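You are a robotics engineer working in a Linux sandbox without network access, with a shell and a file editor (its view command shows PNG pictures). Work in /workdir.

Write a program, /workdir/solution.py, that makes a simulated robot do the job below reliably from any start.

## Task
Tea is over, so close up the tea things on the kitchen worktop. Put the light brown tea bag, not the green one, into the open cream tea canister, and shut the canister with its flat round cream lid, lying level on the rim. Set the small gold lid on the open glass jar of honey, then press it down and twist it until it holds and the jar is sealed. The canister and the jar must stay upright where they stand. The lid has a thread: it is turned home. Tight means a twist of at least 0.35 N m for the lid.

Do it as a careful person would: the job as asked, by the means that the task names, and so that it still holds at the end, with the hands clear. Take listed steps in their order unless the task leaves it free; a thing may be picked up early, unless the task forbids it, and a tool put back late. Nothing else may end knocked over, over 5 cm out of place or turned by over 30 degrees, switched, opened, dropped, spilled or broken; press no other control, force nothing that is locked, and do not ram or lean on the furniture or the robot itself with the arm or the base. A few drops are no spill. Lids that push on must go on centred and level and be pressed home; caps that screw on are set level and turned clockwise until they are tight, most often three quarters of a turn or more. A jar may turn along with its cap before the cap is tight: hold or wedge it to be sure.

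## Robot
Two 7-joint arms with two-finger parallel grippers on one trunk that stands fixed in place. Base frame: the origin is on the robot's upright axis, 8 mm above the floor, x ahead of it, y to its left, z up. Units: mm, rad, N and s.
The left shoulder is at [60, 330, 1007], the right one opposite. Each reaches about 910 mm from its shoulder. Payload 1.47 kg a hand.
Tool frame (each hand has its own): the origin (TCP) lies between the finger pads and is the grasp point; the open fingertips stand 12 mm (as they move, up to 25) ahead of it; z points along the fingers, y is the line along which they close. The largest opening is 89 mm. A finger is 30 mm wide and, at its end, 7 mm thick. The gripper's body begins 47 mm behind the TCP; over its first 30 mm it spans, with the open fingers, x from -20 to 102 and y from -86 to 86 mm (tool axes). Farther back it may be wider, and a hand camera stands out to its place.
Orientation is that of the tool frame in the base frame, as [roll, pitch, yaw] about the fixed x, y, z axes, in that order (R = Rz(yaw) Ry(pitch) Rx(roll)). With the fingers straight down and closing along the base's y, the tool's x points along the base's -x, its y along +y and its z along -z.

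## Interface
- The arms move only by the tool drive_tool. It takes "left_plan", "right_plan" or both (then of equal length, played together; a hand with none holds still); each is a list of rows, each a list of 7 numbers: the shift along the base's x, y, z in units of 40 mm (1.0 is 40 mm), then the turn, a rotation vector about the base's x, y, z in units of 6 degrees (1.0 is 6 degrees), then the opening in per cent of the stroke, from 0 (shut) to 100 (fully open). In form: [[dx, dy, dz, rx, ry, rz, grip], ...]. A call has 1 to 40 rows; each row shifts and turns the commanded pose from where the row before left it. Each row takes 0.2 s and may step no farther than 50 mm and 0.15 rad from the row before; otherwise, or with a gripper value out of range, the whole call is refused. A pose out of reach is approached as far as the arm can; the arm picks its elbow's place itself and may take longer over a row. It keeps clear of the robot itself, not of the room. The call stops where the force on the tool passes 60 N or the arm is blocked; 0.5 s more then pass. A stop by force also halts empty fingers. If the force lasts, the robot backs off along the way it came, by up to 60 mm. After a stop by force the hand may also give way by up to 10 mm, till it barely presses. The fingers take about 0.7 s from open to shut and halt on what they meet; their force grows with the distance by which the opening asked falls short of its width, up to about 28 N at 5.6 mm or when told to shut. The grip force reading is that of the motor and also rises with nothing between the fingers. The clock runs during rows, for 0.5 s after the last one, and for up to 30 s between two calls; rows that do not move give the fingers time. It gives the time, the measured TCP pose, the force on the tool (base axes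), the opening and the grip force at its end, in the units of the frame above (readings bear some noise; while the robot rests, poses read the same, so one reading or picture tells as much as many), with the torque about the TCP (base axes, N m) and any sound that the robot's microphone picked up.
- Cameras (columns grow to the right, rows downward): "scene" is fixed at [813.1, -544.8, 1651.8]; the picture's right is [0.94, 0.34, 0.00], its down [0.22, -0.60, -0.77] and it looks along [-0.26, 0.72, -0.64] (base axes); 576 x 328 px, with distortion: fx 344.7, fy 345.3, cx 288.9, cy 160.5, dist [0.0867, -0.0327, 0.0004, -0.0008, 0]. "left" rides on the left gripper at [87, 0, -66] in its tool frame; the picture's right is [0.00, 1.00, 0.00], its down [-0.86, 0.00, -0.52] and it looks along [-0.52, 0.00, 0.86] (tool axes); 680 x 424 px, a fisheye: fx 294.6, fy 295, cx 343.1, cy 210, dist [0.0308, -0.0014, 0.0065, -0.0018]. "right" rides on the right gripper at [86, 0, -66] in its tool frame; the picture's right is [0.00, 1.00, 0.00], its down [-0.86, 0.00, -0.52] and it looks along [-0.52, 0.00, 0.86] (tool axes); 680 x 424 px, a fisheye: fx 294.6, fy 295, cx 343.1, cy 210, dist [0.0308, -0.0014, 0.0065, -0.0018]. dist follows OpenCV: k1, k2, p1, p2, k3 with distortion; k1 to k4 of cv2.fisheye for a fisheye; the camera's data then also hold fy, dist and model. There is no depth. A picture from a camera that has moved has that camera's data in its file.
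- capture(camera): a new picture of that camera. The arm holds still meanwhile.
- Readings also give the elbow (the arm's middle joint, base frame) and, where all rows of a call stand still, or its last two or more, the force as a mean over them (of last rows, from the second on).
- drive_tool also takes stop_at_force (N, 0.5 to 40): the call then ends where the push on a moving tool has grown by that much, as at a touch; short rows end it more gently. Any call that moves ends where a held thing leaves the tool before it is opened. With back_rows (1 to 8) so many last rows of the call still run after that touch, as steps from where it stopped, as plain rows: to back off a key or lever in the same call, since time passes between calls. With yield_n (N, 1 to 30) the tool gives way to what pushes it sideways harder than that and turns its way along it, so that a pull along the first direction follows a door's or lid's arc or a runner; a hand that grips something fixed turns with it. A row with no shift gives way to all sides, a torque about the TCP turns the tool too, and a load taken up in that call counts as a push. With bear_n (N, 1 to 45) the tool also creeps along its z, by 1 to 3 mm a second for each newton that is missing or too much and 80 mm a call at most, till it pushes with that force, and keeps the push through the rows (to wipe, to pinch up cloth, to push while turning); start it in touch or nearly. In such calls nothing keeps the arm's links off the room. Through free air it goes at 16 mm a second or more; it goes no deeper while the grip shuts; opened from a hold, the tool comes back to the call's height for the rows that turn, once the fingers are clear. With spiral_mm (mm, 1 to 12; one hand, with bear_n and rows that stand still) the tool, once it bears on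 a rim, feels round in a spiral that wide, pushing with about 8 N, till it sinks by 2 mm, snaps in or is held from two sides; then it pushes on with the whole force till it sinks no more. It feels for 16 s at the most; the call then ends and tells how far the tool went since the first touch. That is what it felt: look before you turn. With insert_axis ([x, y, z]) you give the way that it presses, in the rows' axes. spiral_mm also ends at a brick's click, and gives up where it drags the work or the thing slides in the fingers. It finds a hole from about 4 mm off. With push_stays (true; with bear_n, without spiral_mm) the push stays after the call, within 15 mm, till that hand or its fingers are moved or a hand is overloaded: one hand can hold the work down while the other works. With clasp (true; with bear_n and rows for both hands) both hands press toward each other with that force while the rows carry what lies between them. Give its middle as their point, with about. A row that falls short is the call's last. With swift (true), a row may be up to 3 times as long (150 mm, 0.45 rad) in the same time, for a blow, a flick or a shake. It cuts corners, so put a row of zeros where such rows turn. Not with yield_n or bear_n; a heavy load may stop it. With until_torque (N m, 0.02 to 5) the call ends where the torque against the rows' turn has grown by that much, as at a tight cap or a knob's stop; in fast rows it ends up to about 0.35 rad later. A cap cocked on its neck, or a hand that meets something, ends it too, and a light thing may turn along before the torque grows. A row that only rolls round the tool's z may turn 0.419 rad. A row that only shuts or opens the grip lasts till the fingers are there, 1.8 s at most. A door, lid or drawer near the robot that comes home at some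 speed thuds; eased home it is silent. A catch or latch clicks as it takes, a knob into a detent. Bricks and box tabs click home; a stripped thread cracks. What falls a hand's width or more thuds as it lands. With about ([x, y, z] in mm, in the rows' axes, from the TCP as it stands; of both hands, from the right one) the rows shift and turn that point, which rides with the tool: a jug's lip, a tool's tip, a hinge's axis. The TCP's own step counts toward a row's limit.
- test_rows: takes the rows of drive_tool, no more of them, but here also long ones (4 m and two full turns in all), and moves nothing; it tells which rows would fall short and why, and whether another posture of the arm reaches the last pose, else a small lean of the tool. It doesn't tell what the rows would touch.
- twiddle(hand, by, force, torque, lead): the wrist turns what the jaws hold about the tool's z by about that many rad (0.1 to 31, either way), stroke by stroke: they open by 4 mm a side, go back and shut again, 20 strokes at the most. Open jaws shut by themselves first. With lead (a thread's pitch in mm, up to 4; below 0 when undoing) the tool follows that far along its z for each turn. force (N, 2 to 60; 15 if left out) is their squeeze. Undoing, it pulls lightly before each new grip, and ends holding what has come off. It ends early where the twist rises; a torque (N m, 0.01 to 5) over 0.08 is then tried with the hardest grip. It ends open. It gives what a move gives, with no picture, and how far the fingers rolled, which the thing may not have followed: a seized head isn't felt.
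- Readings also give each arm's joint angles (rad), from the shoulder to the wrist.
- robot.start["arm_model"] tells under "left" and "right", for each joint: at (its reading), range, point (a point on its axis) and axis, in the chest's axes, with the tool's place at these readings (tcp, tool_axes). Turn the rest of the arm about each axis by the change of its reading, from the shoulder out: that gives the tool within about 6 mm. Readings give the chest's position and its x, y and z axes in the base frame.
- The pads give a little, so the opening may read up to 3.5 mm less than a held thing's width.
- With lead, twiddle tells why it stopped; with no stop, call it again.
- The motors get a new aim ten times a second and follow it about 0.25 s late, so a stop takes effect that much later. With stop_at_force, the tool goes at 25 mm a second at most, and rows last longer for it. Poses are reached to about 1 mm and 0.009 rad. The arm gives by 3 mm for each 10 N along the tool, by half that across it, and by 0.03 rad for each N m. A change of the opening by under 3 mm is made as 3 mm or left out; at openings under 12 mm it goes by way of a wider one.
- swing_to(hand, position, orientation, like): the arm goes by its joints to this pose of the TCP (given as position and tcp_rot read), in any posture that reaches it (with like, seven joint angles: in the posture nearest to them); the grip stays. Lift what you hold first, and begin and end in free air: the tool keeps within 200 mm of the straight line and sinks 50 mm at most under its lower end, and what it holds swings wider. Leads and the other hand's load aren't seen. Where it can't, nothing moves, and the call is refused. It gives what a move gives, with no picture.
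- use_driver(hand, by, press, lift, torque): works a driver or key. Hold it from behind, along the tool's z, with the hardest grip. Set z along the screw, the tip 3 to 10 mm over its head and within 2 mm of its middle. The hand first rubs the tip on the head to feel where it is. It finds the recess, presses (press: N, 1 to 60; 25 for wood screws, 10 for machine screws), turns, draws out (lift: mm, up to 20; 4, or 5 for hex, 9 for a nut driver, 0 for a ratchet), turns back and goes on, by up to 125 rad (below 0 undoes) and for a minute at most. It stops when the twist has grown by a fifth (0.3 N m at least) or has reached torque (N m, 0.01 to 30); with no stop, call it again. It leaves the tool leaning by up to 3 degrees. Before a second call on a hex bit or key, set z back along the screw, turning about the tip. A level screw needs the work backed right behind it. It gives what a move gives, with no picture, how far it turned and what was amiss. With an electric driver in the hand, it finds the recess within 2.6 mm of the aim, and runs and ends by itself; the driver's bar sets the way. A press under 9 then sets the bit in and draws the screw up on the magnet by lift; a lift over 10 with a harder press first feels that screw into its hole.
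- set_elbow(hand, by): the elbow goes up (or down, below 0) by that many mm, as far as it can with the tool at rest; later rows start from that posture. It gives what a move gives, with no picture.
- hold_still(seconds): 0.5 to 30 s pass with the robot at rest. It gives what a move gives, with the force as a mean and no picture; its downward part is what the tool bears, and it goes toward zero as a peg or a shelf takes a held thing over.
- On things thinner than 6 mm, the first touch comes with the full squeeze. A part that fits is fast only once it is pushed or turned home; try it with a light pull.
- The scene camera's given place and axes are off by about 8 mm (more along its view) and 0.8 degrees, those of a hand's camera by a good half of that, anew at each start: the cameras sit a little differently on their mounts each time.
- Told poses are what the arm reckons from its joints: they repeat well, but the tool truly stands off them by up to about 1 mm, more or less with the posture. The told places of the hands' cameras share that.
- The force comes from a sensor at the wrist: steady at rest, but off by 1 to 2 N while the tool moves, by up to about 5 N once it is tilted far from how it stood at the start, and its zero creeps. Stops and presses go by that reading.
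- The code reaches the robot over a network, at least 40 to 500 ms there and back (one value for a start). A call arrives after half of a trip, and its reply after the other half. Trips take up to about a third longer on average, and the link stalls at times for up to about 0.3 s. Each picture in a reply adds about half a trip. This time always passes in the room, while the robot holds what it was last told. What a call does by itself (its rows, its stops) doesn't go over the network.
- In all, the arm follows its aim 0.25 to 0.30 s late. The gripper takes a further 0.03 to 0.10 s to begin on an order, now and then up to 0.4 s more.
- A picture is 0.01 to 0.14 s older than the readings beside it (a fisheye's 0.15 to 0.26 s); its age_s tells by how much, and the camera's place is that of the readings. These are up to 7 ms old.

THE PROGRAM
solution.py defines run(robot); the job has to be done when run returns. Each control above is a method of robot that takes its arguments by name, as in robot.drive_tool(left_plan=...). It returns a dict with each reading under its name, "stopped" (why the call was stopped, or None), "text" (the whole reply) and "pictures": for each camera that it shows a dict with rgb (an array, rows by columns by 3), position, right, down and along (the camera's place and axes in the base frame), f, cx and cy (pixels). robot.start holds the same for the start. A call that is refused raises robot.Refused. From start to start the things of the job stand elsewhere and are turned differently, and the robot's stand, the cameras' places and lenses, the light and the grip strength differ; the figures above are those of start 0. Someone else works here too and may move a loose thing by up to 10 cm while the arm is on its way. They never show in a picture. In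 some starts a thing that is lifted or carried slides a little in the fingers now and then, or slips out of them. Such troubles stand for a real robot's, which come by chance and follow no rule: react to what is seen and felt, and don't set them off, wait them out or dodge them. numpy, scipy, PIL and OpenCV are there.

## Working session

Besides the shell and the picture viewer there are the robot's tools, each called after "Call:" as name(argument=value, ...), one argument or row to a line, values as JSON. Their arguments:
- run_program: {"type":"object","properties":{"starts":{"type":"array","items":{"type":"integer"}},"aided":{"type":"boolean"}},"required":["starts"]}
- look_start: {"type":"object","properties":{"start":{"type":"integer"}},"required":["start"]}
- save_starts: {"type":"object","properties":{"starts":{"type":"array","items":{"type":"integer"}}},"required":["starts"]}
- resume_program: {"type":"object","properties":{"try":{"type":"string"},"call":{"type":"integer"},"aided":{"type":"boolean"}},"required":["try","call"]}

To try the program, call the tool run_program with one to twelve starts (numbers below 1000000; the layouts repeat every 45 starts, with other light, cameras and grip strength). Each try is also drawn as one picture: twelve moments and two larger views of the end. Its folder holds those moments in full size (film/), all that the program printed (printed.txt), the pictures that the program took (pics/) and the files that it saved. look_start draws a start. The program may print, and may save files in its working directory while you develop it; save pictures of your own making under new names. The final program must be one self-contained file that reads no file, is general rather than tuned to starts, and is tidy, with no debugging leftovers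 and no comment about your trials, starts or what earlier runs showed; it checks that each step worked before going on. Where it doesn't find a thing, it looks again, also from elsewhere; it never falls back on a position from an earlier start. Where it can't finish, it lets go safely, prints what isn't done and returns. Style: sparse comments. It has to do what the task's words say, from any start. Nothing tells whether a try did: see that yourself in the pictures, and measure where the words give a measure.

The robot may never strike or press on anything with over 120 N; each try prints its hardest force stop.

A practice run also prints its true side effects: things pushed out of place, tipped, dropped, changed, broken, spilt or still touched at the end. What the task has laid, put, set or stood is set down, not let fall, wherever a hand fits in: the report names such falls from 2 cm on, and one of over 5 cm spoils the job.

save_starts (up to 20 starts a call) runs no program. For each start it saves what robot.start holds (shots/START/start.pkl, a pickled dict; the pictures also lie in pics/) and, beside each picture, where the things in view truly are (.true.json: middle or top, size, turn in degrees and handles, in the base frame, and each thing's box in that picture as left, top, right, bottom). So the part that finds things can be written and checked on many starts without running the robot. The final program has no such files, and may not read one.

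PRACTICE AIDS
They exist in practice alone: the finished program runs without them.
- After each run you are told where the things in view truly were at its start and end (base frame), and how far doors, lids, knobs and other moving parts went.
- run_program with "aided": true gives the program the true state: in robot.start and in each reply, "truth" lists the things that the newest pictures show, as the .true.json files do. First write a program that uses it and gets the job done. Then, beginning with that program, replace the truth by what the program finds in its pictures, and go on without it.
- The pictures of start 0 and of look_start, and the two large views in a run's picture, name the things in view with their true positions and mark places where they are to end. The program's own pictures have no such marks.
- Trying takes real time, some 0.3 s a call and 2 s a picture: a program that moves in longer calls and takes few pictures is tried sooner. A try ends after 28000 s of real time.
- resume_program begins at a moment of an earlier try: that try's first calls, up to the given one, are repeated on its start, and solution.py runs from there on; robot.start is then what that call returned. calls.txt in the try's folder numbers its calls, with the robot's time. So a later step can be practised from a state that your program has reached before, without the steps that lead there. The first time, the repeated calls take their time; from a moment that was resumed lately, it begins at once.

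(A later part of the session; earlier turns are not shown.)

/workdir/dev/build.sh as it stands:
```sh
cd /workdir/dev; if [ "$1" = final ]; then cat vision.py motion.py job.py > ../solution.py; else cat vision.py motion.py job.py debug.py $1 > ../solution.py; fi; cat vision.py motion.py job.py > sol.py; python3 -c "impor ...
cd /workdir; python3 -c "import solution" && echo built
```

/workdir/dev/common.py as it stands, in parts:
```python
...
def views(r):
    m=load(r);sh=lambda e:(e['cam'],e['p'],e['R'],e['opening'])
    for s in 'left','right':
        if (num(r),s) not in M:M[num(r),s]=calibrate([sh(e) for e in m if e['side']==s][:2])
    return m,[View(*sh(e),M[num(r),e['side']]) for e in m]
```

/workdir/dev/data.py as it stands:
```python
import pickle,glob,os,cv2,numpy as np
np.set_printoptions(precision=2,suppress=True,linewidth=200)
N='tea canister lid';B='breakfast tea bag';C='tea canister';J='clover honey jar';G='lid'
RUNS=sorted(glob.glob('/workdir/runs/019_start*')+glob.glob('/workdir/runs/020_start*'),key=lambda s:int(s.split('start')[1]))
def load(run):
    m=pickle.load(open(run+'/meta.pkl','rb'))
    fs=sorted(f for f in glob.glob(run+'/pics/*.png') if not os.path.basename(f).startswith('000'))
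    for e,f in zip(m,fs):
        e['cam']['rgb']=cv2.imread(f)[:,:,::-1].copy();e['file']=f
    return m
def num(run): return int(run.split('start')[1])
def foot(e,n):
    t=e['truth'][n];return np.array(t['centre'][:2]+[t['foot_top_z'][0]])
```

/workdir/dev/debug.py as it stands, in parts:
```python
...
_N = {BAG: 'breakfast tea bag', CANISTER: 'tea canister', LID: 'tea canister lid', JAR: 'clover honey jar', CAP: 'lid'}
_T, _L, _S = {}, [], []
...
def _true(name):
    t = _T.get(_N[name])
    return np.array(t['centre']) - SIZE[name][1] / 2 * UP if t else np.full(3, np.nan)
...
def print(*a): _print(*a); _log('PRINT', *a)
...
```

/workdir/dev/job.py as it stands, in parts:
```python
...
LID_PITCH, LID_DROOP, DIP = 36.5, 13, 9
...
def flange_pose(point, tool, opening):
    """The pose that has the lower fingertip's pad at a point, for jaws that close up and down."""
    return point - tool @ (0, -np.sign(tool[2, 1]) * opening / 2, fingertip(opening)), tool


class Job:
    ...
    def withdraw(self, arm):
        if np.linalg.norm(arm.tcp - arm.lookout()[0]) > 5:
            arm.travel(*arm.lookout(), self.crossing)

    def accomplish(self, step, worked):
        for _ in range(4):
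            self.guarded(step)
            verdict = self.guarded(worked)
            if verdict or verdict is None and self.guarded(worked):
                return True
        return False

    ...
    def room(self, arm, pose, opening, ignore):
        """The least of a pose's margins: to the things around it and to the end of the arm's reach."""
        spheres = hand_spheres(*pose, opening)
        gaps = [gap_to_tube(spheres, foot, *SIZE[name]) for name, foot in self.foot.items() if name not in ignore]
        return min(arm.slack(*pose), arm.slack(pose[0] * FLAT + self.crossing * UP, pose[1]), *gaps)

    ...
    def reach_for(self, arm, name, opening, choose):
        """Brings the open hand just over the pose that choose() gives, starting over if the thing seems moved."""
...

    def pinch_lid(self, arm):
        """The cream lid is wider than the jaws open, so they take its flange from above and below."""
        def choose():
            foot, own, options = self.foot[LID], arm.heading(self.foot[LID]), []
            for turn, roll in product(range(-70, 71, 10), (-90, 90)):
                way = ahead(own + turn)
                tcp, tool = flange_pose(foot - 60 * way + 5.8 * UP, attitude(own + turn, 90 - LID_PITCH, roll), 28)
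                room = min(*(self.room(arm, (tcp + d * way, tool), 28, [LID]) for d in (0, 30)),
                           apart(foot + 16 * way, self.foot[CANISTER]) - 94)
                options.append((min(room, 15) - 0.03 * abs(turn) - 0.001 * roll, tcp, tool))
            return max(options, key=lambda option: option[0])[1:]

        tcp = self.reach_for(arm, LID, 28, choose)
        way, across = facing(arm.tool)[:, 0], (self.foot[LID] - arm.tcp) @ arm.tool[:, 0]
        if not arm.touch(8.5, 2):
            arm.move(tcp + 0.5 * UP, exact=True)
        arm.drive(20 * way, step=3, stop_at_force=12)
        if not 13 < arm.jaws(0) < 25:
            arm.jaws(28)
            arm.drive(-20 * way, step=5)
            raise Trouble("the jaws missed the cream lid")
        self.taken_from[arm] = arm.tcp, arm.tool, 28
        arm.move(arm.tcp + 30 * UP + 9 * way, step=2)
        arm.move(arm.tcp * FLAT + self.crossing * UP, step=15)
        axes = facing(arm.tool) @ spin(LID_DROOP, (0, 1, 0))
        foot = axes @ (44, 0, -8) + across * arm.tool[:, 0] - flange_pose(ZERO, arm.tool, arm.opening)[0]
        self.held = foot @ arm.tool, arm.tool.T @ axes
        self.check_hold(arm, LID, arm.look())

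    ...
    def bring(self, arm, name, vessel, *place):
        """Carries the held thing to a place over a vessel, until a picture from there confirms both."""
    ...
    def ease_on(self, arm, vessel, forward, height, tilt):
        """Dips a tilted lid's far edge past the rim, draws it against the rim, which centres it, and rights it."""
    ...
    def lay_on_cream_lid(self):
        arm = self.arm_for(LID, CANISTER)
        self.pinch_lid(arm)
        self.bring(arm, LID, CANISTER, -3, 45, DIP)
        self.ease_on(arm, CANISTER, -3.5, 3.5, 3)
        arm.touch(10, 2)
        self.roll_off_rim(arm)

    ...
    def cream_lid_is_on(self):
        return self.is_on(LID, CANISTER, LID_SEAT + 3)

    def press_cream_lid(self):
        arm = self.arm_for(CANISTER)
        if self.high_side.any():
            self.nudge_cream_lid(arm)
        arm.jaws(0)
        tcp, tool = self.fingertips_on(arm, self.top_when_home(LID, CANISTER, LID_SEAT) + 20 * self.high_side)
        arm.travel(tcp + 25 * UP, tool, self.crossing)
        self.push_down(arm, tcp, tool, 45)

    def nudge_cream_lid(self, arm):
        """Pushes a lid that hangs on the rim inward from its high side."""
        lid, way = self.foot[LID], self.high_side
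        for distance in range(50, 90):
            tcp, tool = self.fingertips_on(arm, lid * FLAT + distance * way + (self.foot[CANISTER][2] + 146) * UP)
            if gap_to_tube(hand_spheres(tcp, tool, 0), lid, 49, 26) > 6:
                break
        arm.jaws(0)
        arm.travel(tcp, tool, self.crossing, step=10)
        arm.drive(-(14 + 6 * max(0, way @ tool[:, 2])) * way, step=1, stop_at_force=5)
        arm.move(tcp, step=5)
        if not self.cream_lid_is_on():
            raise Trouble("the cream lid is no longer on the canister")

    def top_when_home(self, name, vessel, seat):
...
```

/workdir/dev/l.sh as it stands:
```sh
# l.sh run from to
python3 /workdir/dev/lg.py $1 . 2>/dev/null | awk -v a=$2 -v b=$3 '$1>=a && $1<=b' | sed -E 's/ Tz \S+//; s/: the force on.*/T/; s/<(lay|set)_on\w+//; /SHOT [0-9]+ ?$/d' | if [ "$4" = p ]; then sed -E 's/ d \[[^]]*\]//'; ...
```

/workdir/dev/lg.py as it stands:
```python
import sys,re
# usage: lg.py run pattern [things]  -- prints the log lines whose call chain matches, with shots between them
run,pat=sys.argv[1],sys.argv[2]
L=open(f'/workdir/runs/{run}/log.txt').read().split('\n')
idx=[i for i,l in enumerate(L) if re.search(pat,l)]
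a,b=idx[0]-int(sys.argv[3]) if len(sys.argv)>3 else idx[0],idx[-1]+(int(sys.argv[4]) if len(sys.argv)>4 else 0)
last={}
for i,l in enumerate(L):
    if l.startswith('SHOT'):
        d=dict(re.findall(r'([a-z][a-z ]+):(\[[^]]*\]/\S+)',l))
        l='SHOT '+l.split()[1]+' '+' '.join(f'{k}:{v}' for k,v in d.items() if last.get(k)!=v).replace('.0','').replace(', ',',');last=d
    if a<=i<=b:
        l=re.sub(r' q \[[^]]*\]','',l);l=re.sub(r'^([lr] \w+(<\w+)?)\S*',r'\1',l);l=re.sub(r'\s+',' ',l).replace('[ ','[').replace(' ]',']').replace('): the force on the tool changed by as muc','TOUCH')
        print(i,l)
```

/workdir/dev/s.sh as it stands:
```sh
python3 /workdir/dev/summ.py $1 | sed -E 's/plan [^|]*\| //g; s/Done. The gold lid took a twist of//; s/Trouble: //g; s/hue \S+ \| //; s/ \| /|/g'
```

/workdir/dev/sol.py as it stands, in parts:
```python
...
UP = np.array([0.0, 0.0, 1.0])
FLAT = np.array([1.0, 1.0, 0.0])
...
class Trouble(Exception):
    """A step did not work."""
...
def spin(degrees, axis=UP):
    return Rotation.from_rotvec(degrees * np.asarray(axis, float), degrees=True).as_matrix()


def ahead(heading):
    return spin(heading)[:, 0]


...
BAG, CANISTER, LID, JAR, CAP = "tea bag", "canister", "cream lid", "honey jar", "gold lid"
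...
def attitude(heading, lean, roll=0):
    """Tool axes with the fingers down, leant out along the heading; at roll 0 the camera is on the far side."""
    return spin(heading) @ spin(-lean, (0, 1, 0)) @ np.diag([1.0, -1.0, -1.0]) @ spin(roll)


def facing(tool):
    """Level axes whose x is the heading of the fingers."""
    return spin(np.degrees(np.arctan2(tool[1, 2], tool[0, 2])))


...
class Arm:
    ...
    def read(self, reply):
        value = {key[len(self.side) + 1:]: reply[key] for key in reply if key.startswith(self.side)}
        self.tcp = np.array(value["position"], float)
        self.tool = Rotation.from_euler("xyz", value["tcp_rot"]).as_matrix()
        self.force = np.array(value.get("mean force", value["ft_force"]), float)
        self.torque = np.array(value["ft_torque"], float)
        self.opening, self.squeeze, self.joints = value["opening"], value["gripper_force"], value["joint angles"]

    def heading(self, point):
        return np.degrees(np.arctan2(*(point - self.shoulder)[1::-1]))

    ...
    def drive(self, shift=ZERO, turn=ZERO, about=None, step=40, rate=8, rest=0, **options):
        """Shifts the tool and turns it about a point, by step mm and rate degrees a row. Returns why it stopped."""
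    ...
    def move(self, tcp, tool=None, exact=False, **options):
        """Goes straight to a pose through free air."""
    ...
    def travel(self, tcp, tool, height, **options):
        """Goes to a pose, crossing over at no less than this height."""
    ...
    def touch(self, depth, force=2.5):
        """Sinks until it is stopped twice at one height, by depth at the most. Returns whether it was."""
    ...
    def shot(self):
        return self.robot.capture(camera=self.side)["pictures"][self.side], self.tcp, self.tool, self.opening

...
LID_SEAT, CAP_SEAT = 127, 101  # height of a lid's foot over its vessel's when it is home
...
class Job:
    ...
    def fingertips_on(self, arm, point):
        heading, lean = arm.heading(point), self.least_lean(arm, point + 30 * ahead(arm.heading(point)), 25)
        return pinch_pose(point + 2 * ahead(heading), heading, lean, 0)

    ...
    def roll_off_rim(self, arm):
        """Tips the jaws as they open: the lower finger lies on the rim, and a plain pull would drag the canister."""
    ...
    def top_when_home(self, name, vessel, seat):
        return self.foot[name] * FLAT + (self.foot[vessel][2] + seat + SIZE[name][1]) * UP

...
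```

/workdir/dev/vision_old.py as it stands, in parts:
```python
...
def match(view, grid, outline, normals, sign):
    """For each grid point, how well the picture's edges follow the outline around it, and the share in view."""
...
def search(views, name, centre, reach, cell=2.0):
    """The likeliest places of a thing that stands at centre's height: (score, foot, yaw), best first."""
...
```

Call:
run_program(
  starts=[412,413,414,415,416,417,418,419,420,421,422,423],
)

```text
start 412: the program ran to its end; ended at 515 s after 316 calls; force stops 0; side effects: none; picture: runs/073_start412/film.png
truly, at the start (base frame, mm): breakfast tea bag middle [676.0, 275.0, 925.0], turned 4.0 degrees; tea canister middle [804.0, 304.0, 989.0], turned 4.0 degrees; tea canister lid middle [695.0, 427.0, 934.0], turned 4.0 degrees; clover honey jar middle [677.0, 48.0, 978.0], turned -59.0 degrees
truly, at the end (base frame, mm): tea canister middle [812.0, 304.0, 989.0], turned 4.0 degrees; tea canister lid middle [812.0, 304.0, 1061.0], turned 42.0 degrees; clover honey jar middle [675.0, 48.0, 978.0], turned -60.0 degrees
truly, parts that move: kettle lid turns from 0 (shut) to 82 (open) degrees: -0 at the start, -0 to -0 on the way, -0 at the end; cutlery unit right drawer slides from 0 (shut) to 417 (open) mm: 0 at the start, 0 to 0 on the way, 0 at the end; cutlery unit left drawer slides from 0 (shut) to 417 (open) mm: 0 at the start, 0 to 0 on the way, 0 at the end
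Trouble: the cream lid slipped out of the fingers
Done. The gold lid took a twist of 0.75 N m.

start 413: the program ran to its end; ended at 523 s after 278 calls; force stops 0; side effects: none; picture: runs/073_start413/film.png
truly, at the start (base frame, mm): breakfast tea bag middle [685.0, 237.0, 910.0], turned 5.0 degrees; tea canister middle [813.0, 268.0, 974.0], turned 5.0 degrees; tea canister lid middle [702.0, 389.0, 920.0], turned 5.0 degrees; clover honey jar middle [772.0, -65.0, 963.0], turned -85.0 degrees
truly, at the end (base frame, mm): tea canister middle [821.0, 267.0, 974.0], turned 5.0 degrees; tea canister lid middle [821.0, 267.0, 1047.0], turned -5.0 degrees; clover honey jar middle [769.0, -64.0, 963.0], turned -85.0 degrees
truly, parts that move: kettle lid turns from 0 (shut) to 82 (open) degrees: -0 at the start, -0 to -0 on the way, -0 at the end; cutlery unit right drawer slides from 0 (shut) to 417 (open) mm: 0 at the start, 0 to 0 on the way, 0 at the end; kettle switch turns from 0 (shut) to 14 (open) degrees: -0 at the start, -0 to -0 on the way, -0 at the end
Done. The gold lid took a twist of 0.70 N m.

start 414: the program ran to its end; ended at 484 s after 291 calls; force stops 0; side effects: none; picture: runs/073_start414/film.png
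truly, at the start (base frame, mm): breakfast tea bag middle [664.0, 177.0, 912.0], turned 2.0 degrees; tea canister middle [793.0, 202.0, 976.0], turned 2.0 degrees; tea canister lid middle [688.0, 328.0, 921.0], turned 2.0 degrees; clover honey jar middle [732.0, -47.0, 965.0], turned -59.0 degrees
truly, at the end (base frame, mm): tea canister middle [800.0, 201.0, 976.0], turned 2.0 degrees; tea canister lid middle [801.0, 201.0, 1048.0], turned -7.0 degrees; clover honey jar middle [727.0, -48.0, 965.0], turned -61.0 degrees
truly, parts that move: kettle lid turns from 0 (shut) to 82 (open) degrees: -0 at the start, -0 to -0 on the way, -0 at the end; cutlery unit right drawer slides from 0 (shut) to 417 (open) mm: 0 at the start, 0 to 0 on the way, 0 at the end
Done. The gold lid took a twist of 0.63 N m.

start 415: the program ran to its end; ended at 411 s after 238 calls; force stops 0; side effects: none; picture: runs/073_start415/film.png
truly, at the start (base frame, mm): breakfast tea bag middle [672.0, 112.0, 924.0], turned -5.0 degrees; tea canister middle [804.0, 120.0, 988.0], turned -5.0 degrees; tea canister lid middle [716.0, 259.0, 933.0], turned -5.0 degrees; clover honey jar middle [723.0, -118.0, 977.0], turned -72.0 degrees
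truly, at the end (base frame, mm): tea canister middle [842.0, 106.0, 988.0], turned -5.0 degrees; tea canister lid middle [838.0, 107.0, 1065.0], turned -14.0 degrees; clover honey jar middle [723.0, -118.0, 977.0], turned -72.0 degrees
truly, parts that move: kettle lid turns from 0 (shut) to 82 (open) degrees: -0 at the start, -0 to -0 on the way, -0 at the end; cutlery unit right drawer slides from 0 (shut) to 417 (open) mm: 0 at the start, 0 to 0 on the way, 0 at the end; cutlery unit left drawer slides from 0 (shut) to 417 (open) mm: 0 at the start, 0 to 0 on the way, 0 at the end; kettle switch turns from 0 (shut) to 14 (open) degrees: -0 at the start, -0 to -0 on the way, -0 at the end
Not done: press the cream lid home; set the gold lid on the honey jar; screw the gold lid tight

start 416: the program ran to its end; ended at 476 s after 273 calls; force stops 0; side effects: none; picture: runs/073_start416/film.png
truly, at the start (base frame, mm): breakfast tea bag middle [686.0, 150.0, 924.0], turned 2.0 degrees; tea canister middle [816.0, 175.0, 988.0], turned 2.0 degrees; tea canister lid middle [710.0, 301.0, 933.0], turned 2.0 degrees; clover honey jar middle [677.0, -168.0, 977.0], turned -108.0 degrees
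truly, at the end (base frame, mm): tea canister middle [822.0, 174.0, 988.0], turned 3.0 degrees; tea canister lid middle [822.0, 174.0, 1060.0], turned -6.0 degrees; clover honey jar middle [675.0, -168.0, 977.0], turned -110.0 degrees; lid middle [675.0, -168.0, 1029.0], turned 95.0 degrees
truly, parts that move: kettle lid turns from 0 (shut) to 82 (open) degrees: -0 at the start, -0 to -0 on the way, -0 at the end; cutlery unit right drawer slides from 0 (shut) to 417 (open) mm: 0 at the start, 0 to 0 on the way, 0 at the end; cutlery unit left drawer slides from 0 (shut) to 417 (open) mm: 0 at the start, 0 to 0 on the way, 0 at the end
Done. The gold lid took a twist of 0.59 N m.

start 417: the program ran to its end; ended at 605 s after 307 calls; force stops 0; side effects: none; picture: runs/073_start417/film.png
truly, at the start (base frame, mm): breakfast tea bag middle [720.0, 161.0, 919.0], turned 0.0 degrees; tea canister middle [850.0, 181.0, 983.0], turned 0.0 degrees; tea canister lid middle [750.0, 311.0, 928.0], turned 0.0 degrees; clover honey jar middle [748.0, -90.0, 972.0], turned -78.0 degrees
truly, at the end (base frame, mm): tea canister middle [855.0, 180.0, 983.0], turned -2.0 degrees; tea canister lid middle [855.0, 179.0, 1055.0], turned -11.0 degrees; clover honey jar middle [743.0, -90.0, 972.0], turned -79.0 degrees
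truly, parts that move: kettle lid turns from 0 (shut) to 82 (open) degrees: -0 at the start, -0 to -0 on the way, -0 at the end; cutlery unit right drawer slides from 0 (shut) to 417 (open) mm: 0 at the start, 0 to 0 on the way, 0 at the end; cutlery unit left drawer slides from 0 (shut) to 417 (open) mm: 0 at the start, 0 to 0 on the way, 0 at the end
Done. The gold lid took a twist of 0.75 N m.

start 418: the program ran to its end; ended at 512 s after 284 calls; force stops 0; side effects: none; picture: runs/073_start418/film.png
truly, at the start (base frame, mm): breakfast tea bag middle [684.0, 182.0, 913.0], turned -1.0 degrees; tea canister middle [815.0, 201.0, 977.0], turned -1.0 degrees; tea canister lid middle [716.0, 332.0, 922.0], turned -1.0 degrees; clover honey jar middle [713.0, -41.0, 966.0], turned -58.0 degrees
truly, at the end (base frame, mm): tea canister middle [820.0, 200.0, 977.0], turned -1.0 degrees; tea canister lid middle [821.0, 200.0, 1049.0], turned -10.0 degrees; clover honey jar middle [714.0, -41.0, 966.0], turned -57.0 degrees
truly, parts that move: kettle lid turns from 0 (shut) to 82 (open) degrees: -0 at the start, -0 to -0 on the way, -0 at the end; cutlery unit right drawer slides from 0 (shut) to 417 (open) mm: 0 at the start, 0 to 0 on the way, 0 at the end; cutlery unit left drawer slides from 0 (shut) to 417 (open) mm: 0 at the start, 0 to 0 on the way, 0 at the end
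Done. The gold lid took a twist of 0.73 N m.

start 419: the program ran to its end; ended at 487 s after 277 calls; force stops 0; side effects: none; picture: runs/073_start419/film.png
truly, at the start (base frame, mm): breakfast tea bag middle [673.0, 191.0, 909.0], turned 3.0 degrees; tea canister middle [802.0, 217.0, 973.0], turned 3.0 degrees; tea canister lid middle [696.0, 342.0, 918.0], turned 3.0 degrees; clover honey jar middle [722.0, -78.0, 962.0], turned -71.0 degrees
truly, at the end (base frame, mm): tea canister middle [804.0, 216.0, 973.0], turned 2.0 degrees; tea canister lid middle [804.0, 216.0, 1045.0], turned -6.0 degrees; clover honey jar middle [719.0, -79.0, 962.0], turned -70.0 degrees
truly, parts that move: kettle lid turns from 0 (shut) to 82 (open) degrees: -0 at the start, -0 to -0 on the way, -0 at the end; cutlery unit right drawer slides from 0 (shut) to 417 (open) mm: 0 at the start, 0 to 0 on the way, 0 at the end; cutlery unit left drawer slides from 0 (shut) to 417 (open) mm: 0 at the start, 0 to 0 on the way, 0 at the end
Done. The gold lid took a twist of 0.66 N m.

start 420: the program ran to its end; ended at 507 s after 282 calls; force stops 0; side effects: none; picture: runs/073_start420/film.png
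truly, at the start (base frame, mm): breakfast tea bag middle [712.0, 151.0, 911.0], turned 2.0 degrees; tea canister middle [841.0, 175.0, 975.0], turned 2.0 degrees; tea canister lid middle [737.0, 302.0, 920.0], turned 2.0 degrees; clover honey jar middle [761.0, -163.0, 964.0], turned -56.0 degrees
truly, at the end (base frame, mm): tea canister middle [848.0, 173.0, 975.0], turned 2.0 degrees; tea canister lid middle [848.0, 173.0, 1047.0], turned -6.0 degrees; clover honey jar middle [761.0, -161.0, 964.0], turned -55.0 degrees
truly, parts that move: kettle lid turns from 0 (shut) to 82 (open) degrees: -0 at the start, -0 to -0 on the way, -0 at the end; cutlery unit right drawer slides from 0 (shut) to 417 (open) mm: 0 at the start, 0 to 0 on the way, 0 at the end
Done. The gold lid took a twist of 0.81 N m.

start 421: the program ran to its end; ended at 572 s after 329 calls; force stops 0; side effects: none; picture: runs/073_start421/film.png
truly, at the start (base frame, mm): breakfast tea bag middle [599.0, 8.0, 919.0], turned -4.0 degrees; tea canister middle [730.0, 18.0, 983.0], turned -4.0 degrees; tea canister lid middle [640.0, 155.0, 929.0], turned -4.0 degrees; clover honey jar middle [612.0, -221.0, 972.0], turned -108.0 degrees; small glass board middle [665.0, 93.0, 913.0], turned -4.0 degrees
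truly, at the end (base frame, mm): tea canister middle [740.0, 13.0, 983.0], turned -6.0 degrees; tea canister lid middle [740.0, 13.0, 1056.0], turned 67.0 degrees; clover honey jar middle [608.0, -222.0, 972.0], turned -111.0 degrees; lid middle [608.0, -222.0, 1025.0], turned 103.0 degrees
truly, parts that move: kettle lid turns from 0 (shut) to 82 (open) degrees: -0 at the start, -0 to -0 on the way, -0 at the end; cutlery unit right drawer slides from 0 (shut) to 417 (open) mm: 0 at the start, 0 to 0 on the way, 0 at the end
Trouble: the cream lid slipped out of the fingers
Done. The gold lid took a twist of 0.77 N m.

start 422: the program ran to its end; ended at 581 s after 382 calls; force stops 0; side effects: none; picture: runs/073_start422/film.png
truly, at the start (base frame, mm): breakfast tea bag middle [673.0, 247.0, 927.0], turned 3.0 degrees; tea canister middle [802.0, 274.0, 991.0], turned 3.0 degrees; tea canister lid middle [696.0, 399.0, 936.0], turned 3.0 degrees; clover honey jar middle [651.0, -131.0, 980.0], turned -62.0 degrees
truly, at the end (base frame, mm): tea canister middle [793.0, 275.0, 991.0], turned 4.0 degrees; tea canister lid middle [794.0, 275.0, 1063.0], turned 103.0 degrees; clover honey jar middle [648.0, -131.0, 980.0], turned -63.0 degrees; lid middle [648.0, -131.0, 1032.0], turned 29.0 degrees
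truly, parts that move: kettle lid turns from 0 (shut) to 82 (open) degrees: -0 at the start, -0 to -0 on the way, -0 at the end; cutlery unit right drawer slides from 0 (shut) to 417 (open) mm: 0 at the start, 0 to 0 on the way, 0 at the end; cutlery unit left drawer slides from 0 (shut) to 417 (open) mm: 0 at the start, 0 to 0 on the way, 0 at the end
Trouble: the jaws missed the cream lid
Trouble: the cream lid slipped out of the fingers
Trouble: the jaws missed the cream lid
Done. The gold lid took a twist of 0.58 N m.

start 423: the program ran to its end; ended at 500 s after 291 calls; force stops 0; side effects: none; picture: runs/073_start423/film.png
truly, at the start (base frame, mm): breakfast tea bag middle [665.0, 73.0, 910.0], turned -5.0 degrees; tea canister middle [796.0, 82.0, 974.0], turned -5.0 degrees; tea canister lid middle [707.0, 220.0, 920.0], turned -5.0 degrees; clover honey jar middle [688.0, -251.0, 963.0], turned 122.0 degrees
truly, at the end (base frame, mm): tea canister middle [802.0, 82.0, 974.0], turned -5.0 degrees; tea canister lid middle [802.0, 81.0, 1047.0], turned -15.0 degrees; clover honey jar middle [686.0, -250.0, 963.0], turned 122.0 degrees; lid middle [686.0, -250.0, 1016.0], turned 71.0 degrees
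truly, parts that move: kettle lid turns from 0 (shut) to 82 (open) degrees: -0 at the start, -0 to -0 on the way, -0 at the end; cutlery unit right drawer slides from 0 (shut) to 417 (open) mm: 0 at the start, 0 to 0 on the way, 0 at the end; cutlery unit left drawer slides from 0 (shut) to 417 (open) mm: 0 at the start, 0 to 0 on the way, 0 at the end
Done. The gold lid took a twist of 0.75 N m.
```

```bash
cd /workdir/dev; sh s.sh 073 | grep -E "^(412|415|421|422)"; grep -n -E "HELD cream" ../runs/073_start415/log.txt | cut -c1-120; sh l.sh 073_start415 78 122
```

```text
412: [31]S!bag|[56]H tea bag  s0.56 t20.0/None e(nan,nan,nan)|[93]the cream lid slipped out of the fingers|[99]N!lid|lid F|lid T|[0.3 0.2 0. ]|cap T|s273:75|cap T|[-0.4 -0.3 -0.4]|[364] 0.75 N m.
415: [31]S!bag|[96]S!canister|lid T|[8.7 3.5 2.8]|lid T|[8.6 3.1 2.6]|lid T|[8.7 3.3 2.5]|lid T|[8.5 3.4 2.5]|[275]Not done: press the cream lid home; set the gold lid on the hone
421: [83]the cream lid slipped out of the fingers|[89]N!lid|lid F|[116]S!lid|[144]S!canister|lid T|[0.5 0.6 0.6]|cap T|s274:77|cap T|[0.3 0.4 0.3]|[381] 0.77 N m.
422: [80]the jaws missed the cream lid|[87]N!lid|lid F|[126]the cream lid slipped out of the fingers|[132]N!lid|lid F|[168]the jaws missed the cream lid|[175]N!lid|lid F|[215]S!canister|lid T|[-0.2 -0.3 -0.2]|cap T|s275:58|cap T|[0.9 0.8 0.6]|[452] 0.58 N m.
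93:HELD cream lid [-1.2  7.1 66.9] from [-0.3 -0.3 68. ] share 0.90 tilt 4.9 None err [nan nan nan]
96:HELD cream lid [-1.1  7.1 66.9] from [-1.2  7.1 66.9] share 0.86 tilt 8.8 None err [nan nan nan]
105:HELD cream lid [-1.4  6.9 67. ] from [-1.1  7.1 66.9] share 0.82 tilt 9.3 None err [nan nan nan]
78 l move<travel d [-1.1 0.9 -136.] F [0. 4.4 1.2] op 27.6 G 0.1 
80 STILL cream lid True ['0.90', '0.93', '0.97'] err [nan nan nan]
81 l reach_for<pinch_lid d [1.2 -0.2 -35.9] F [0.1 4.2 1.5] op 27.6 G 0.1 
82 l move<reach_for d [0.1 -0.2 -2.1] F [0.1 4.2 1.4] op 27.6 G 0.0 
84 STILL cream lid True ['0.90', '0.93', '0.95'] err [nan nan nan]
85 l touch<pinch_lid d [0.1 0. -4.4] F [0.2 4.3 1.7] op 27.2 G 0.0 TOUCH
86 l touch<pinch_lid d [-0.1 0. -0.1] F [0.5 4.6 2.] op 27.2 G 0.0 T
87 l pinch_lid d [19.5 -1.9 0.1] F [-0.1 4.3 1.6] op 27.6 G 0.0 
88 l jaws<pinch_lid d [0. 0. -0.1] F [-0.1 4.3 1.3] op 22.8 G 23.5 
89 l move<pinch_lid d [9.4 -1.5 30.3] F [0. 4.3 0.5] op 21.6 G 22.5 
90 l move<pinch_lid d [0. -0.1 148.2] F [0.2 4.1 0.4] op 21.6 G 23.4 
92 HELD cream lid [-1.2 7.1 66.9] from [-0.3 -0.3 68.] share 0.90 tilt 4.9 None err [nan nan nan]
93 l move<travel d [73.7 -125.8 5.7] F [0.3 3.6 0.8] op 21.6 G 22.9 
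95 HELD cream lid [-1.1 7.1 66.9] from [-1.2 7.1 66.9] share 0.86 tilt 8.8 None err [nan nan nan]
96 STILL canister False ['0.89', '0.77', '0.26'] err [nan nan nan]
97 l move<travel d [-7.2 -71.3 -5.4] F [0.2 3.5 1.] op 21.6 G 23.1 
99 l move<travel d [19.7 68.4 -1.1] F [-0.1 3.5 0.9] op 21.6 G 22.7 
101 NOTE canister True [804.8 119.2 919.4] err [nan nan nan]
102 l move<travel d [-12.3 1.7 8.3] F [0.4 3.9 0.9] op 21.6 G 23.0 
104 HELD cream lid [-1.4 6.9 67.] from [-1.1 7.1 66.9] share 0.82 tilt 9.3 None err [nan nan nan]
105 STILL canister True ['0.86', '0.59', '0.58'] err [nan nan nan]
106 l move<ease_on d [0. 2. -24.2] F [0.3 3.7 0.8] op 20.8 G 23.2 
107 l move<ease_on d [-0.8 -1.4 -10.3] F [0.2 3.5 1.] op 20.8 G 23.1 
108 l move<ease_on d [1.1 0.5 0.3] F [-0.1 3.6 0.7] op 20.8 G 23.0 
109 l touch<ease_on d [-0.7 0. -7.2] F [0. 4. 1.4] op 20.8 G 22.5 
110 l ease_on d [6.9 -1.8 -0.1] F [0. 3.7 1.6] op 20.8 G 23.3 
111 l ease_on d [-3.5 0.5 -8.9] F [0.2 4. 2.4] op 20.8 G 23.3 T
112 l touch d [-0.1 0. -0.1] F [0.1 3.9 2.8] op 20.8 G 22.7 T
113 l touch d [-0.1 0. 0.] F [0.4 4.1 3.] op 20.8 G 23.1 T
114 l move<roll_off_rim d [2.9 -0.8 1.5] F [0. 3.7 1.4] op 24.8 G 0.4 
115 l move<roll_off_rim d [2.3 -0.2 2.6] F [0. 3.7 1.2] op 28.8 G 0.2 
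116 l move<roll_off_rim d [1.9 -1.7 1.8] F [0.2 3.2 1.6] op 32.0 G 0.2 
117 l move<roll_off_rim d [2.7 0.8 -0.2] F [0.4 3. 1.2] op 36.0 G 0.0 
118 l move<roll_off_rim d [2.9 -2.4 0.9] F [0.4 2.6 1.2] op 40.0 G 0.1 
119 l move<roll_off_rim d [2.2 -0.1 1.1] F [0.5 2.6 0.7] op 44.0 G 0.1 
120 l roll_off_rim d [-1.5 0.8 2.8] F [0.3 2.6 0.7] op 44.0 G 0.0 
121 l roll_off_rim d [-19.6 5.4 0.1] F [0.4 2.4 0.9] op 44.0 G 0.1 
122 l move<travel d [0.8 -0.1 31.9] F [0.4 2.4 0.9] op 88.8 G 0.1 
```

```bash
cd /workdir/dev; sh l.sh 073_start415 123 185 p | grep -E "NOTE|nudge|CALL|push_down<press" | cut -c1-120; cat > t_415.py <<'EOF'
from sol import *
from data import load
m=load('/workdir/runs/073_start415')
ims=[]
for i,e in enumerate(m):
    if 'bring<lay' in e['tag'] or 'is_on<cream' in e['tag']: print(i,e['tag']); ims.append(e['cam']['rgb'][20:360,170:510])
cv2.imwrite('/workdir/pics/a415.png',np.hstack(ims[1:4])[:,:,::-1])
EOF
python3 t_415.py | head -4
```

```text
127 NOTE cream lid True [808.4 119.3 1048.1] err [nan nan nan]
128 CALL cream_lid_is_on True
134 l push_down<press_cream_lid p [803.7 120.7 1104.7] F [-3.3 4.7 34.4] op 0.0 G 16.9 ): the arm was blocked; the comma
152 CALL feel_lid [8.7 3.5 2.8]
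153 CALL cream_lid_is_home False
154 l jaws<nudge_cream_lid p [811. 93.9 1116.1] F [0.3 3.2 1.1] op 0.0 G 16.6 
158 l nudge_cream_lid<press_cream_lid p [750. 142.4 1093.3] F [0.1 2. 0.7] op 0.0 G 16.9 
159 l move<nudge_cream_lid p [736.7 148.5 1094.1] F [0.6 1.8 0.7] op 0.0 G 16.6 
165 NOTE cream lid True [817.3 115.9 1048.3] err [nan nan nan]
166 CALL cream_lid_is_on True
172 l push_down<press_cream_lid p [795.8 124.2 1107.9] F [-3. 4.4 34.5] op 0.0 G 15.4 ): the arm was blocked; the comman
23 look<bring<lay_on_cream_lid<guarded<accomplish<r
24 look<views_of<find<bring<lay_on_cream_lid<guarde
25 look<views_of<find<bring<lay_on_cream_lid<guarde
26 look<bring<lay_on_cream_lid<guarded<accomplish<r
```

View /workdir/pics/a415.png

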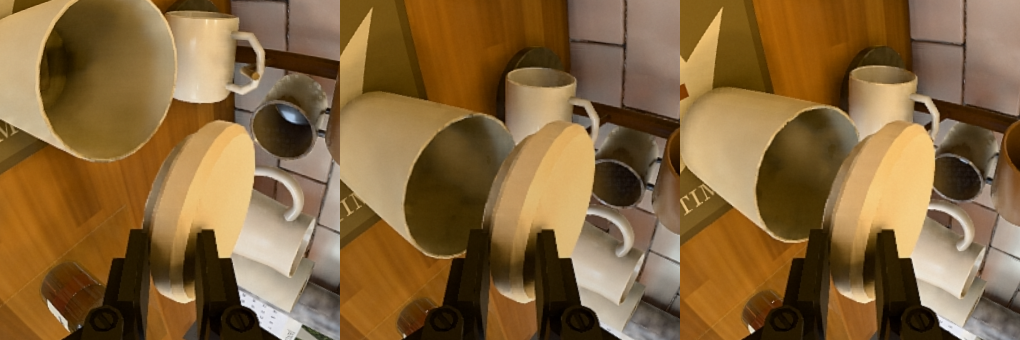

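```bash
cd /workdir/dev; cat callno.py; python3 callno.py 073_start415 'roll_off_rim' | head -2; python3 callno.py 073_start415 'jaws<nudge' | head -1; python3 callno.py 073_start415 'ease_on' | head -1; cat > x9.py <<'EOF'

def _run(robot):
    job = Job(robot); arm = job.arms[0]; job.taken_from[arm] = None
    axes = facing(arm.tool); arm.shot(); c0 = _true(CANISTER)
    def say():
        arm.shot(); print(((_true(LID) - _true(CANISTER)) @ axes - 127 * UP).round(), _T[_N[LID]]['tilt'], ((_true(CANISTER) - c0) @ axes).round()[:2], _T[_N[CANISTER]]['tilt'])
    d = Arm.drive
    def dd(self, *a, **k):
        r = d(self, *a, **k); say(); return r
    say(); Arm.drive = dd
    job.roll_off_rim(arm); job.arms.clear()
EOF
sh build.sh x9.py
```

```text
import sys,re
L=open(f'/workdir/runs/{sys.argv[1]}/log.txt').read().split('\n');C=[c for c in open(f'/workdir/runs/{sys.argv[1]}/calls.txt').read().split('\n') if 'swing' not in c]
n=0
for i,l in enumerate(L):
    if re.match(r'[lr] |SHOT',l): n+=1
    if re.search(sys.argv[2],l): print(i,'call',C[n-1],'|',l[:70])
114 call 91 132.4 s drive_tool | l move<roll_off_rim<lay_on_cream_lid<guarded<accom p [ 754.6  134.5 10
115 call 92 133.7 s drive_tool | l move<roll_off_rim<lay_on_cream_lid<guarded<accom p [ 756.9  134.3 10
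154 call 127 199.0 s drive_tool | l jaws<nudge_cream_lid<press_cream_lid<guarded<acc p [ 811.    93.9 11
106 call 83 118.4 s drive_tool | l move<ease_on<lay_on_cream_lid<guarded<accomplish p [ 748.9  137.5 11
built
```

Call:
resume_program(
  try="073_start415",
  call=90,
  aided=true,
)

```text
start 415: the program ran to its end; ended at 144 s after 18 calls; force stops 0; side effects: none; picture: runs/074_start415/film.png
truly, at the start (base frame, mm): breakfast tea bag middle [672.0, 112.0, 924.0], turned -5.0 degrees; tea canister middle [804.0, 120.0, 988.0], turned -5.0 degrees; tea canister lid middle [716.0, 259.0, 933.0], turned -5.0 degrees; clover honey jar middle [723.0, -118.0, 977.0], turned -72.0 degrees
truly, at the end (base frame, mm): tea canister middle [812.0, 118.0, 988.0], turned -6.0 degrees; tea canister lid middle [808.0, 119.0, 1065.0], turned -16.0 degrees; clover honey jar middle [723.0, -118.0, 977.0], turned -72.0 degrees; small glass board middle [741.0, 196.0, 918.0], turned -5.0 degrees; brown mug middle [973.0, 36.0, 1189.0], turned -75.0 degrees; white mug middle [974.0, 65.0, 999.0], turned -100.0 degrees; kettle lid middle [1012.0, 317.0, 1130.0], turned to -0.0 degrees (shut 0.0, open 82.0); mug tree middle [1023.0, 35.0, 1090.0], turned -5.0 degrees; grey mug middle [1033.0, -18.0, 1089.0], turned 0.0 degrees; lid middle [684.0, -311.0, 928.0], turned -5.0 degrees; kettle middle [1015.0, 345.0, 1029.0], turned 85.0 degrees; large glass board middle [695.0, -292.0, 918.0], turned -5.0 degrees; kettle base middle [1012.0, 314.0, 927.0], turned 85.0 degrees; cutlery unit right drawer middle [815.0, 326.0, 777.0], slid to 0.0 (shut 0.0, open 417.0); white jug middle [996.0, -188.0, 1020.0], turned 75.0 degrees
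truly, parts that move: kettle lid turns from 0 (shut) to 82 (open) degrees: -0 at the start, -0 to -0 on the way, -0 at the end; cutlery unit right drawer slides from 0 (shut) to 417 (open) mm: 0 at the start, 0 to 0 on the way, 0 at the end; cutlery unit left drawer slides from 0 (shut) to 417 (open) mm: 0 at the start, 0 to 0 on the way, 0 at the end
[-3.  1.  4.] 8 [0. 0.] 0
[-4.  1.  4.] 8 [1. 0.] 0
[-4. -0.  4.] 8 [1. 1.] 0
[-4. -0.  4.] 8 [1. 1.] 0
[-4. -0.  4.] 8 [1. 1.] 0
[-4. -0.  4.] 8 [1. 1.] 0
[-4. -0.  4.] 8 [1. 1.] 0
[-4. -0.  4.] 8 [1. 1.] 0
[-4. -0.  4.] 8 [1. 1.] 0
```

```bash
cd /workdir/dev; cat > t_op.py <<'EOF'
import glob,re,sys,collections
out=[]
for r in sorted(sum([glob.glob(f'/workdir/runs/{a}_start*') for a in sys.argv[1:]],[])):
    op=None;seq=None
    for l in open(r+'/log.txt'):
        m=re.search(r' op (\S+) G',l)
        if m: op=float(m[1])
        if l.startswith('HELD cream'): seq=[op]
        if seq and re.match(r'[lr] \S*ease_on<lay',l): seq.append(op)
        if seq and 'roll_off' in l:
            out.append((r.split('start')[1],seq)); seq=None
print(len(out))
for n,s in out:
    if max(s[:-1])-min(s[:-1])>0.1: print(n,s)
EOF
python3 t_op.py 045 053 054 072 073
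cat > x10.py <<'EOF'

def _run(robot):
    job = Job(robot); arm = job.arms[0]
    arm.shot(); c0 = _true(CANISTER); axes = spin(arm.heading(c0)); job.foot = {CANISTER: c0, LID: _true(LID)}; job.level = c0[2]
    def say(k=''):
        arm.shot(); print(k, ((_true(LID) - _true(CANISTER)) @ axes - 127 * UP).round(), _T[_N[LID]]['tilt'], ((_true(CANISTER) - c0) @ axes).round()[:2], _T[_N[CANISTER]]['tilt'], (arm.force - free) @ axes)
    way = -axes[:, 0]; arm.grip = 0
    tcp, tool = job.fingertips_on(arm, job.top_when_home(LID, CANISTER, LID_SEAT) + 36 * way)
    arm.move(tcp + 22 * UP, tool); free = arm.force
    arm.touch(26, 3); say('t')
    arm.drive(rest=3, bear_n=5, insert_axis=[0, 0, -1], push_stays=True); say('b')
    for _ in range(4):
        arm.drive(-2 * way, step=0.5, bear_n=5, insert_axis=[0, 0, -1], push_stays=True); say()
    arm.drive(20 * UP, step=3); say(); job.arms.clear()
EOF
sh build.sh x10.py
```

```text
60
229 [19.2, 19.2, 19.2, 19.2, 19.2, 18.7, 18.7, 18.7]
286 [21.6, 21.2, 21.2, 21.2, 21.2, 21.2]
291 [19.2, 19.2, 18.8, 18.8, 18.8, 18.8, 18.8, 18.8, 18.8]
293 [19.2, 19.2, 18.9, 18.9, 18.9, 18.9, 18.9]
302 [18.5, 18.9, 18.9, 18.9, 18.9, 18.9]
306 [22.8, 22.8, 22.4, 22.4, 22.4, 22.4, 22.4, 22.4]
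402 [18.9, 18.9, 18.9, 18.9, 18.9, 18.5, 18.5, 18.5]
404 [19.2, 19.2, 19.2, 18.8, 18.8, 18.8]
415 [21.6, 20.8, 20.8, 20.8, 20.8, 20.8, 20.8]
421 [19.6, 19.6, 19.6, 19.6, 19.6, 19.6, 19.2, 19.2]
built
```

Call:
resume_program(
  try="073_start415",
  call=126,
  aided=true,
)

```text
start 415: the program ran to its end; ended at 218 s after 17 calls; force stops 0; side effects: none; picture: runs/075_start415/film.png
truly, at the start (base frame, mm): breakfast tea bag middle [672.0, 112.0, 924.0], turned -5.0 degrees; tea canister middle [804.0, 120.0, 988.0], turned -5.0 degrees; tea canister lid middle [716.0, 259.0, 933.0], turned -5.0 degrees; clover honey jar middle [723.0, -118.0, 977.0], turned -72.0 degrees
truly, at the end (base frame, mm): tea canister middle [820.0, 115.0, 988.0], turned -6.0 degrees; tea canister lid middle [816.0, 117.0, 1065.0], turned -15.0 degrees; clover honey jar middle [723.0, -118.0, 977.0], turned -72.0 degrees; brown mug middle [973.0, 36.0, 1189.0], turned -75.0 degrees; small glass board middle [741.0, 196.0, 918.0], turned -5.0 degrees; white mug middle [974.0, 65.0, 999.0], turned -100.0 degrees; kettle lid middle [1012.0, 317.0, 1130.0], turned to -0.0 degrees (shut 0.0, open 82.0); grey mug middle [1033.0, -18.0, 1089.0], turned 0.0 degrees; mug tree middle [1023.0, 35.0, 1090.0], turned -5.0 degrees; lid middle [684.0, -311.0, 928.0], turned -5.0 degrees; kettle middle [1015.0, 345.0, 1029.0], turned 85.0 degrees; large glass board middle [695.0, -292.0, 918.0], turned -5.0 degrees; kettle base middle [1012.0, 314.0, 927.0], turned 85.0 degrees; cutlery unit right drawer middle [815.0, 326.0, 777.0], slid to 0.0 (shut 0.0, open 417.0); white jug middle [996.0, -188.0, 1020.0], turned 75.0 degrees; kettle switch middle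 [1114.0, 360.0, 953.0], turned to -0.0 degrees (shut 0.0, open 14.0)
truly, parts that move: kettle lid turns from 0 (shut) to 82 (open) degrees: -0 at the start, -0 to -0 on the way, -0 at the end; cutlery unit right drawer slides from 0 (shut) to 417 (open) mm: 0 at the start, 0 to 0 on the way, 0 at the end; kettle switch turns from 0 (shut) to 14 (open) degrees: -0 at the start, -0 to -0 on the way, -0 at the end
t [-4.  1.  4.] 7 [-1. -0.] 0 [ 0.  -0.4  0.7]
b [-4.  1.  4.] 7 [0. 0.] 0 [-0.6 -0.3  2.7]
 [-3.  0.  4.] 8 [0. 0.] 0 [-1.4 -0.6  4.5]
 [-4.  1.  4.] 8 [ 3. -0.] 0 [-1.1 -0.8  4. ]
 [-3.  0.  4.] 8 [5. 0.] 0 [-1.  -0.2  3.8]
 [-4.  1.  4.] 8 [ 7. -0.] 0 [-0.9 -0.7  4.2]
 [-4.  1.  4.] 8 [ 7. -0.] 0 [-0.4 -0.6 -0.2]
```

```bash
cd /workdir/dev; sed -i 's/+ 36 \* way/+ 46 * way/' x10.py; sh build.sh x10.py
```

```text
built
```

Call:
resume_program(
  try="073_start415",
  call=126,
  aided=true,
)

```text
start 415: the program ran to its end; ended at 218 s after 17 calls; force stops 0; side effects: none; picture: runs/076_start415/film.png
truly, at the start (base frame, mm): breakfast tea bag middle [672.0, 112.0, 924.0], turned -5.0 degrees; tea canister middle [804.0, 120.0, 988.0], turned -5.0 degrees; tea canister lid middle [716.0, 259.0, 933.0], turned -5.0 degrees; clover honey jar middle [723.0, -118.0, 977.0], turned -72.0 degrees
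truly, at the end (base frame, mm): tea canister middle [826.0, 114.0, 988.0], turned -6.0 degrees; tea canister lid middle [822.0, 115.0, 1065.0], turned -14.0 degrees; clover honey jar middle [723.0, -118.0, 977.0], turned -72.0 degrees; small glass board middle [741.0, 196.0, 918.0], turned -5.0 degrees; brown mug middle [973.0, 36.0, 1189.0], turned -75.0 degrees; white mug middle [974.0, 65.0, 999.0], turned -100.0 degrees; kettle lid middle [1012.0, 317.0, 1130.0], turned to -0.0 degrees (shut 0.0, open 82.0); grey mug middle [1033.0, -18.0, 1089.0], turned 0.0 degrees; mug tree middle [1023.0, 35.0, 1090.0], turned -5.0 degrees; lid middle [684.0, -311.0, 928.0], turned -5.0 degrees; kettle middle [1015.0, 345.0, 1029.0], turned 85.0 degrees; large glass board middle [695.0, -292.0, 918.0], turned -5.0 degrees; kettle base middle [1012.0, 314.0, 927.0], turned 85.0 degrees; cutlery unit right drawer middle [815.0, 326.0, 777.0], slid to 0.0 (shut 0.0, open 417.0); white jug middle [996.0, -188.0, 1020.0], turned 75.0 degrees; kettle switch middle [1114.0, 360.0, 953.0], turned to -0.0 degrees (shut 0.0, open 14.0)
truly, parts that move: kettle lid turns from 0 (shut) to 82 (open) degrees: -0 at the start, -0 to -0 on the way, -0 at the end; cutlery unit right drawer slides from 0 (shut) to 417 (open) mm: 0 at the start, 0 to 0 on the way, 0 at the end; kettle switch turns from 0 (shut) to 14 (open) degrees: -0 at the start, -0 to -0 on the way, -0 at the end
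t [-6.  2.  8.] 0 [ 4. -1.] 0 [-0.1  0.1  0.9]
b [-5.  1.  8.] 0 [ 4. -1.] 0 [ 0.  -0.   2.5]
 [-6.  0.  8.] 0 [ 6. -0.] 0 [-0.5 -0.4  4.2]
 [-6.  0.  8.] 0 [8. 0.] 0 [-0.6 -0.3  4.1]
 [-5.  1.  8.] 0 [10. -0.] 0 [-0.9  0.2  3.5]
 [-6.  0.  8.] 0 [13.  1.] 0 [-0.6 -0.1  4.1]
 [-4. -0.  4.] 8 [13.  1.] 0 [ 0.2 -0.  -0.2]
```

```bash
cd /workdir/dev; python3 - <<'EOF'
s=open('job.py').read()
s=s.replace('''    def pinch_lid(self, arm):
        """The cream lid is wider than the jaws open, so they take its flange from above and below."""
        def choose():''','''    def reach_for_flange(self, arm):
        def choose():''')
s=s.replace('''        tcp = self.reach_for(arm, LID, 28, choose)
        way, across = facing(arm.tool)[:, 0], (self.foot[LID] - arm.tcp) @ arm.tool[:, 0]
        if not arm.touch(8.5, 2):
            arm.move(tcp + 0.5 * UP, exact=True)
''','''        tcp = self.reach_for(arm, LID, 28, choose)
        if not arm.touch(8.5, 2):
            arm.move(tcp + 0.5 * UP, exact=True)

    def pinch_lid(self, arm):
        """The cream lid is wider than the jaws open, so they take its flange from above and below."""
        way, across = facing(arm.tool)[:, 0], (self.foot[LID] - arm.tcp) @ arm.tool[:, 0]
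''')
s=s.replace('''        self.pinch_lid(arm)
        self.bring(arm, LID, CANISTER, -3, 45, DIP)
        self.ease_on(arm, CANISTER, -3.5, 3.5, 3)
        arm.touch(10, 2)
''','''        self.reach_for_flange(arm)
        self.lift_onto_canister(arm)

    def lift_onto_canister(self, arm):
        self.pinch_lid(arm)
        for _ in range(3):
            self.bring(arm, LID, CANISTER, -3, 45, DIP)
            opening = arm.opening
            self.ease_on(arm, CANISTER, -3.5, 3.5, 3)
            if abs(arm.opening - opening) < 0.6:  # else the lid has sagged since the last picture
                break
        arm.touch(10, 2)
''')
s=s.replace('''        if self.high_side.any():
            self.nudge_cream_lid(arm)
''','''        if self.high_side.any():
            faces_arm = self.high_side @ ahead(arm.heading(self.foot[LID])) < -0.5
            (self.lay_cream_lid_anew if faces_arm else self.nudge_cream_lid)(arm)
            if not self.cream_lid_is_on():
                raise Trouble("the cream lid is no longer on the canister")
''')
s=s.replace('''        arm.move(tcp, step=5)
        if not self.cream_lid_is_on():
            raise Trouble("the cream lid is no longer on the canister")
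''','''        arm.move(tcp, step=5)
''')
s=s.replace('''    def nudge_cream_lid(self, arm):''','''    def lay_cream_lid_anew(self, arm):
        """Takes a lid that hangs on the rim by its high side and lays it on again."""
        point = self.foot[LID] * FLAT + 62 * self.high_side + (self.foot[CANISTER][2] + 144) * UP
        heading = np.degrees(np.arctan2(*-self.high_side[1::-1]))
        poses = [flange_pose(point, attitude(heading, 90 - LID_PITCH, roll), 28) for roll in (-90, 90)]
        arm.grip = 28
        self.withdraw(arm)
        arm.travel(*max(poses, key=lambda pose: self.room(arm, pose, 28, [LID, CANISTER])), self.crossing, exact=True)
        self.lift_onto_canister(arm)

    def nudge_cream_lid(self, arm):''')
open('job.py','w').write(s)
EOF
cat > x10.py <<'EOF'

def _run(robot):
    job = Job(robot); arm = job.arms[0]
    arm.mount = [e for e in pickle.load(open('/workdir/runs/073_start415/meta.pkl', 'rb')) if e['side'] == 'left'][-1]['mount']
    arm.shot(); c0 = _true(CANISTER); axes = spin(arm.heading(c0)); job.foot = {CANISTER: c0, LID: _true(LID)}; job.level = c0[2]
    job.high_side = -axes[:, 0]; job.views[CANISTER] = []
    print(job.accomplish(job.press_cream_lid, job.cream_lid_is_home))
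EOF
sh build.sh x10.py
```

```text
built
```

Call:
resume_program(
  try="073_start415",
  call=126,
  aided=true,
)

```text
start 415: the program ran to its end; ended at 230 s after 20 calls; force stops 0; side effects: tea canister lid is still touched; picture: runs/077_start415/film.png
truly, at the start (base frame, mm): breakfast tea bag middle [672.0, 112.0, 924.0], turned -5.0 degrees; tea canister middle [804.0, 120.0, 988.0], turned -5.0 degrees; tea canister lid middle [716.0, 259.0, 933.0], turned -5.0 degrees; clover honey jar middle [723.0, -118.0, 977.0], turned -72.0 degrees
truly, at the end (base frame, mm): tea canister middle [817.0, 116.0, 988.0], turned -6.0 degrees; tea canister lid middle [323.0, 321.0, 1195.0], turned -129.0 degrees; clover honey jar middle [723.0, -118.0, 977.0], turned -72.0 degrees
truly, parts that move: kettle lid turns from 0 (shut) to 82 (open) degrees: -0 at the start, -0 to -0 on the way, -0 at the end; cutlery unit right drawer slides from 0 (shut) to 417 (open) mm: 0 at the start, 0 to 0 on the way, 0 at the end; kettle switch turns from 0 (shut) to 14 (open) degrees: -0 at the start, -0 to -0 on the way, -0 at the end
~~~~~~~~~~~~~~~~~~~~~~~~~~~~~~~~~~~~~~~~~~~~~~^^^^^
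  File "solution.py", line 892, in lay_cream_lid_anew
    self.lift_onto_canister(arm)
    ~~~~~~~~~~~~~~~~~~~~~~~^^^^^
  File "solution.py", line 849, in lift_onto_canister
    self.bring(arm, LID, CANISTER, -3, 45, DIP)
    ~~~~~~~~~~^^^^^^^^^^^^^^^^^^^^^^^^^^^^^^^^^
  File "solution.py", line 759, in bring
    if not (self.still_there(vessel, view) or found_again):
            ~~~~~~~~~~~~~~~~^^^^^^^^^^^^^^
  File "solution.py", line 1154, in _s
    r = _still(self, name, view); _log('STILL', name, r, ['%.2f' % s for s in _last], 'err', self.foot[name] - _true(name)); return r
  File "solution.py", line 643, in still_there
    foot, yaw, shares = refine(self.views[name] + [view], name, self.foot[name], self.yaw[name])
                                                                                 ~~~~~~~~^^^^^^
KeyError: 'canister'
```

```bash
cd /workdir/dev; sed -i 's/job.views\[CANISTER\] = \[\]/job.views[CANISTER] = []; job.yaw[CANISTER] = 0/' x10.py; sh build.sh x10.py
```

```text
built
```

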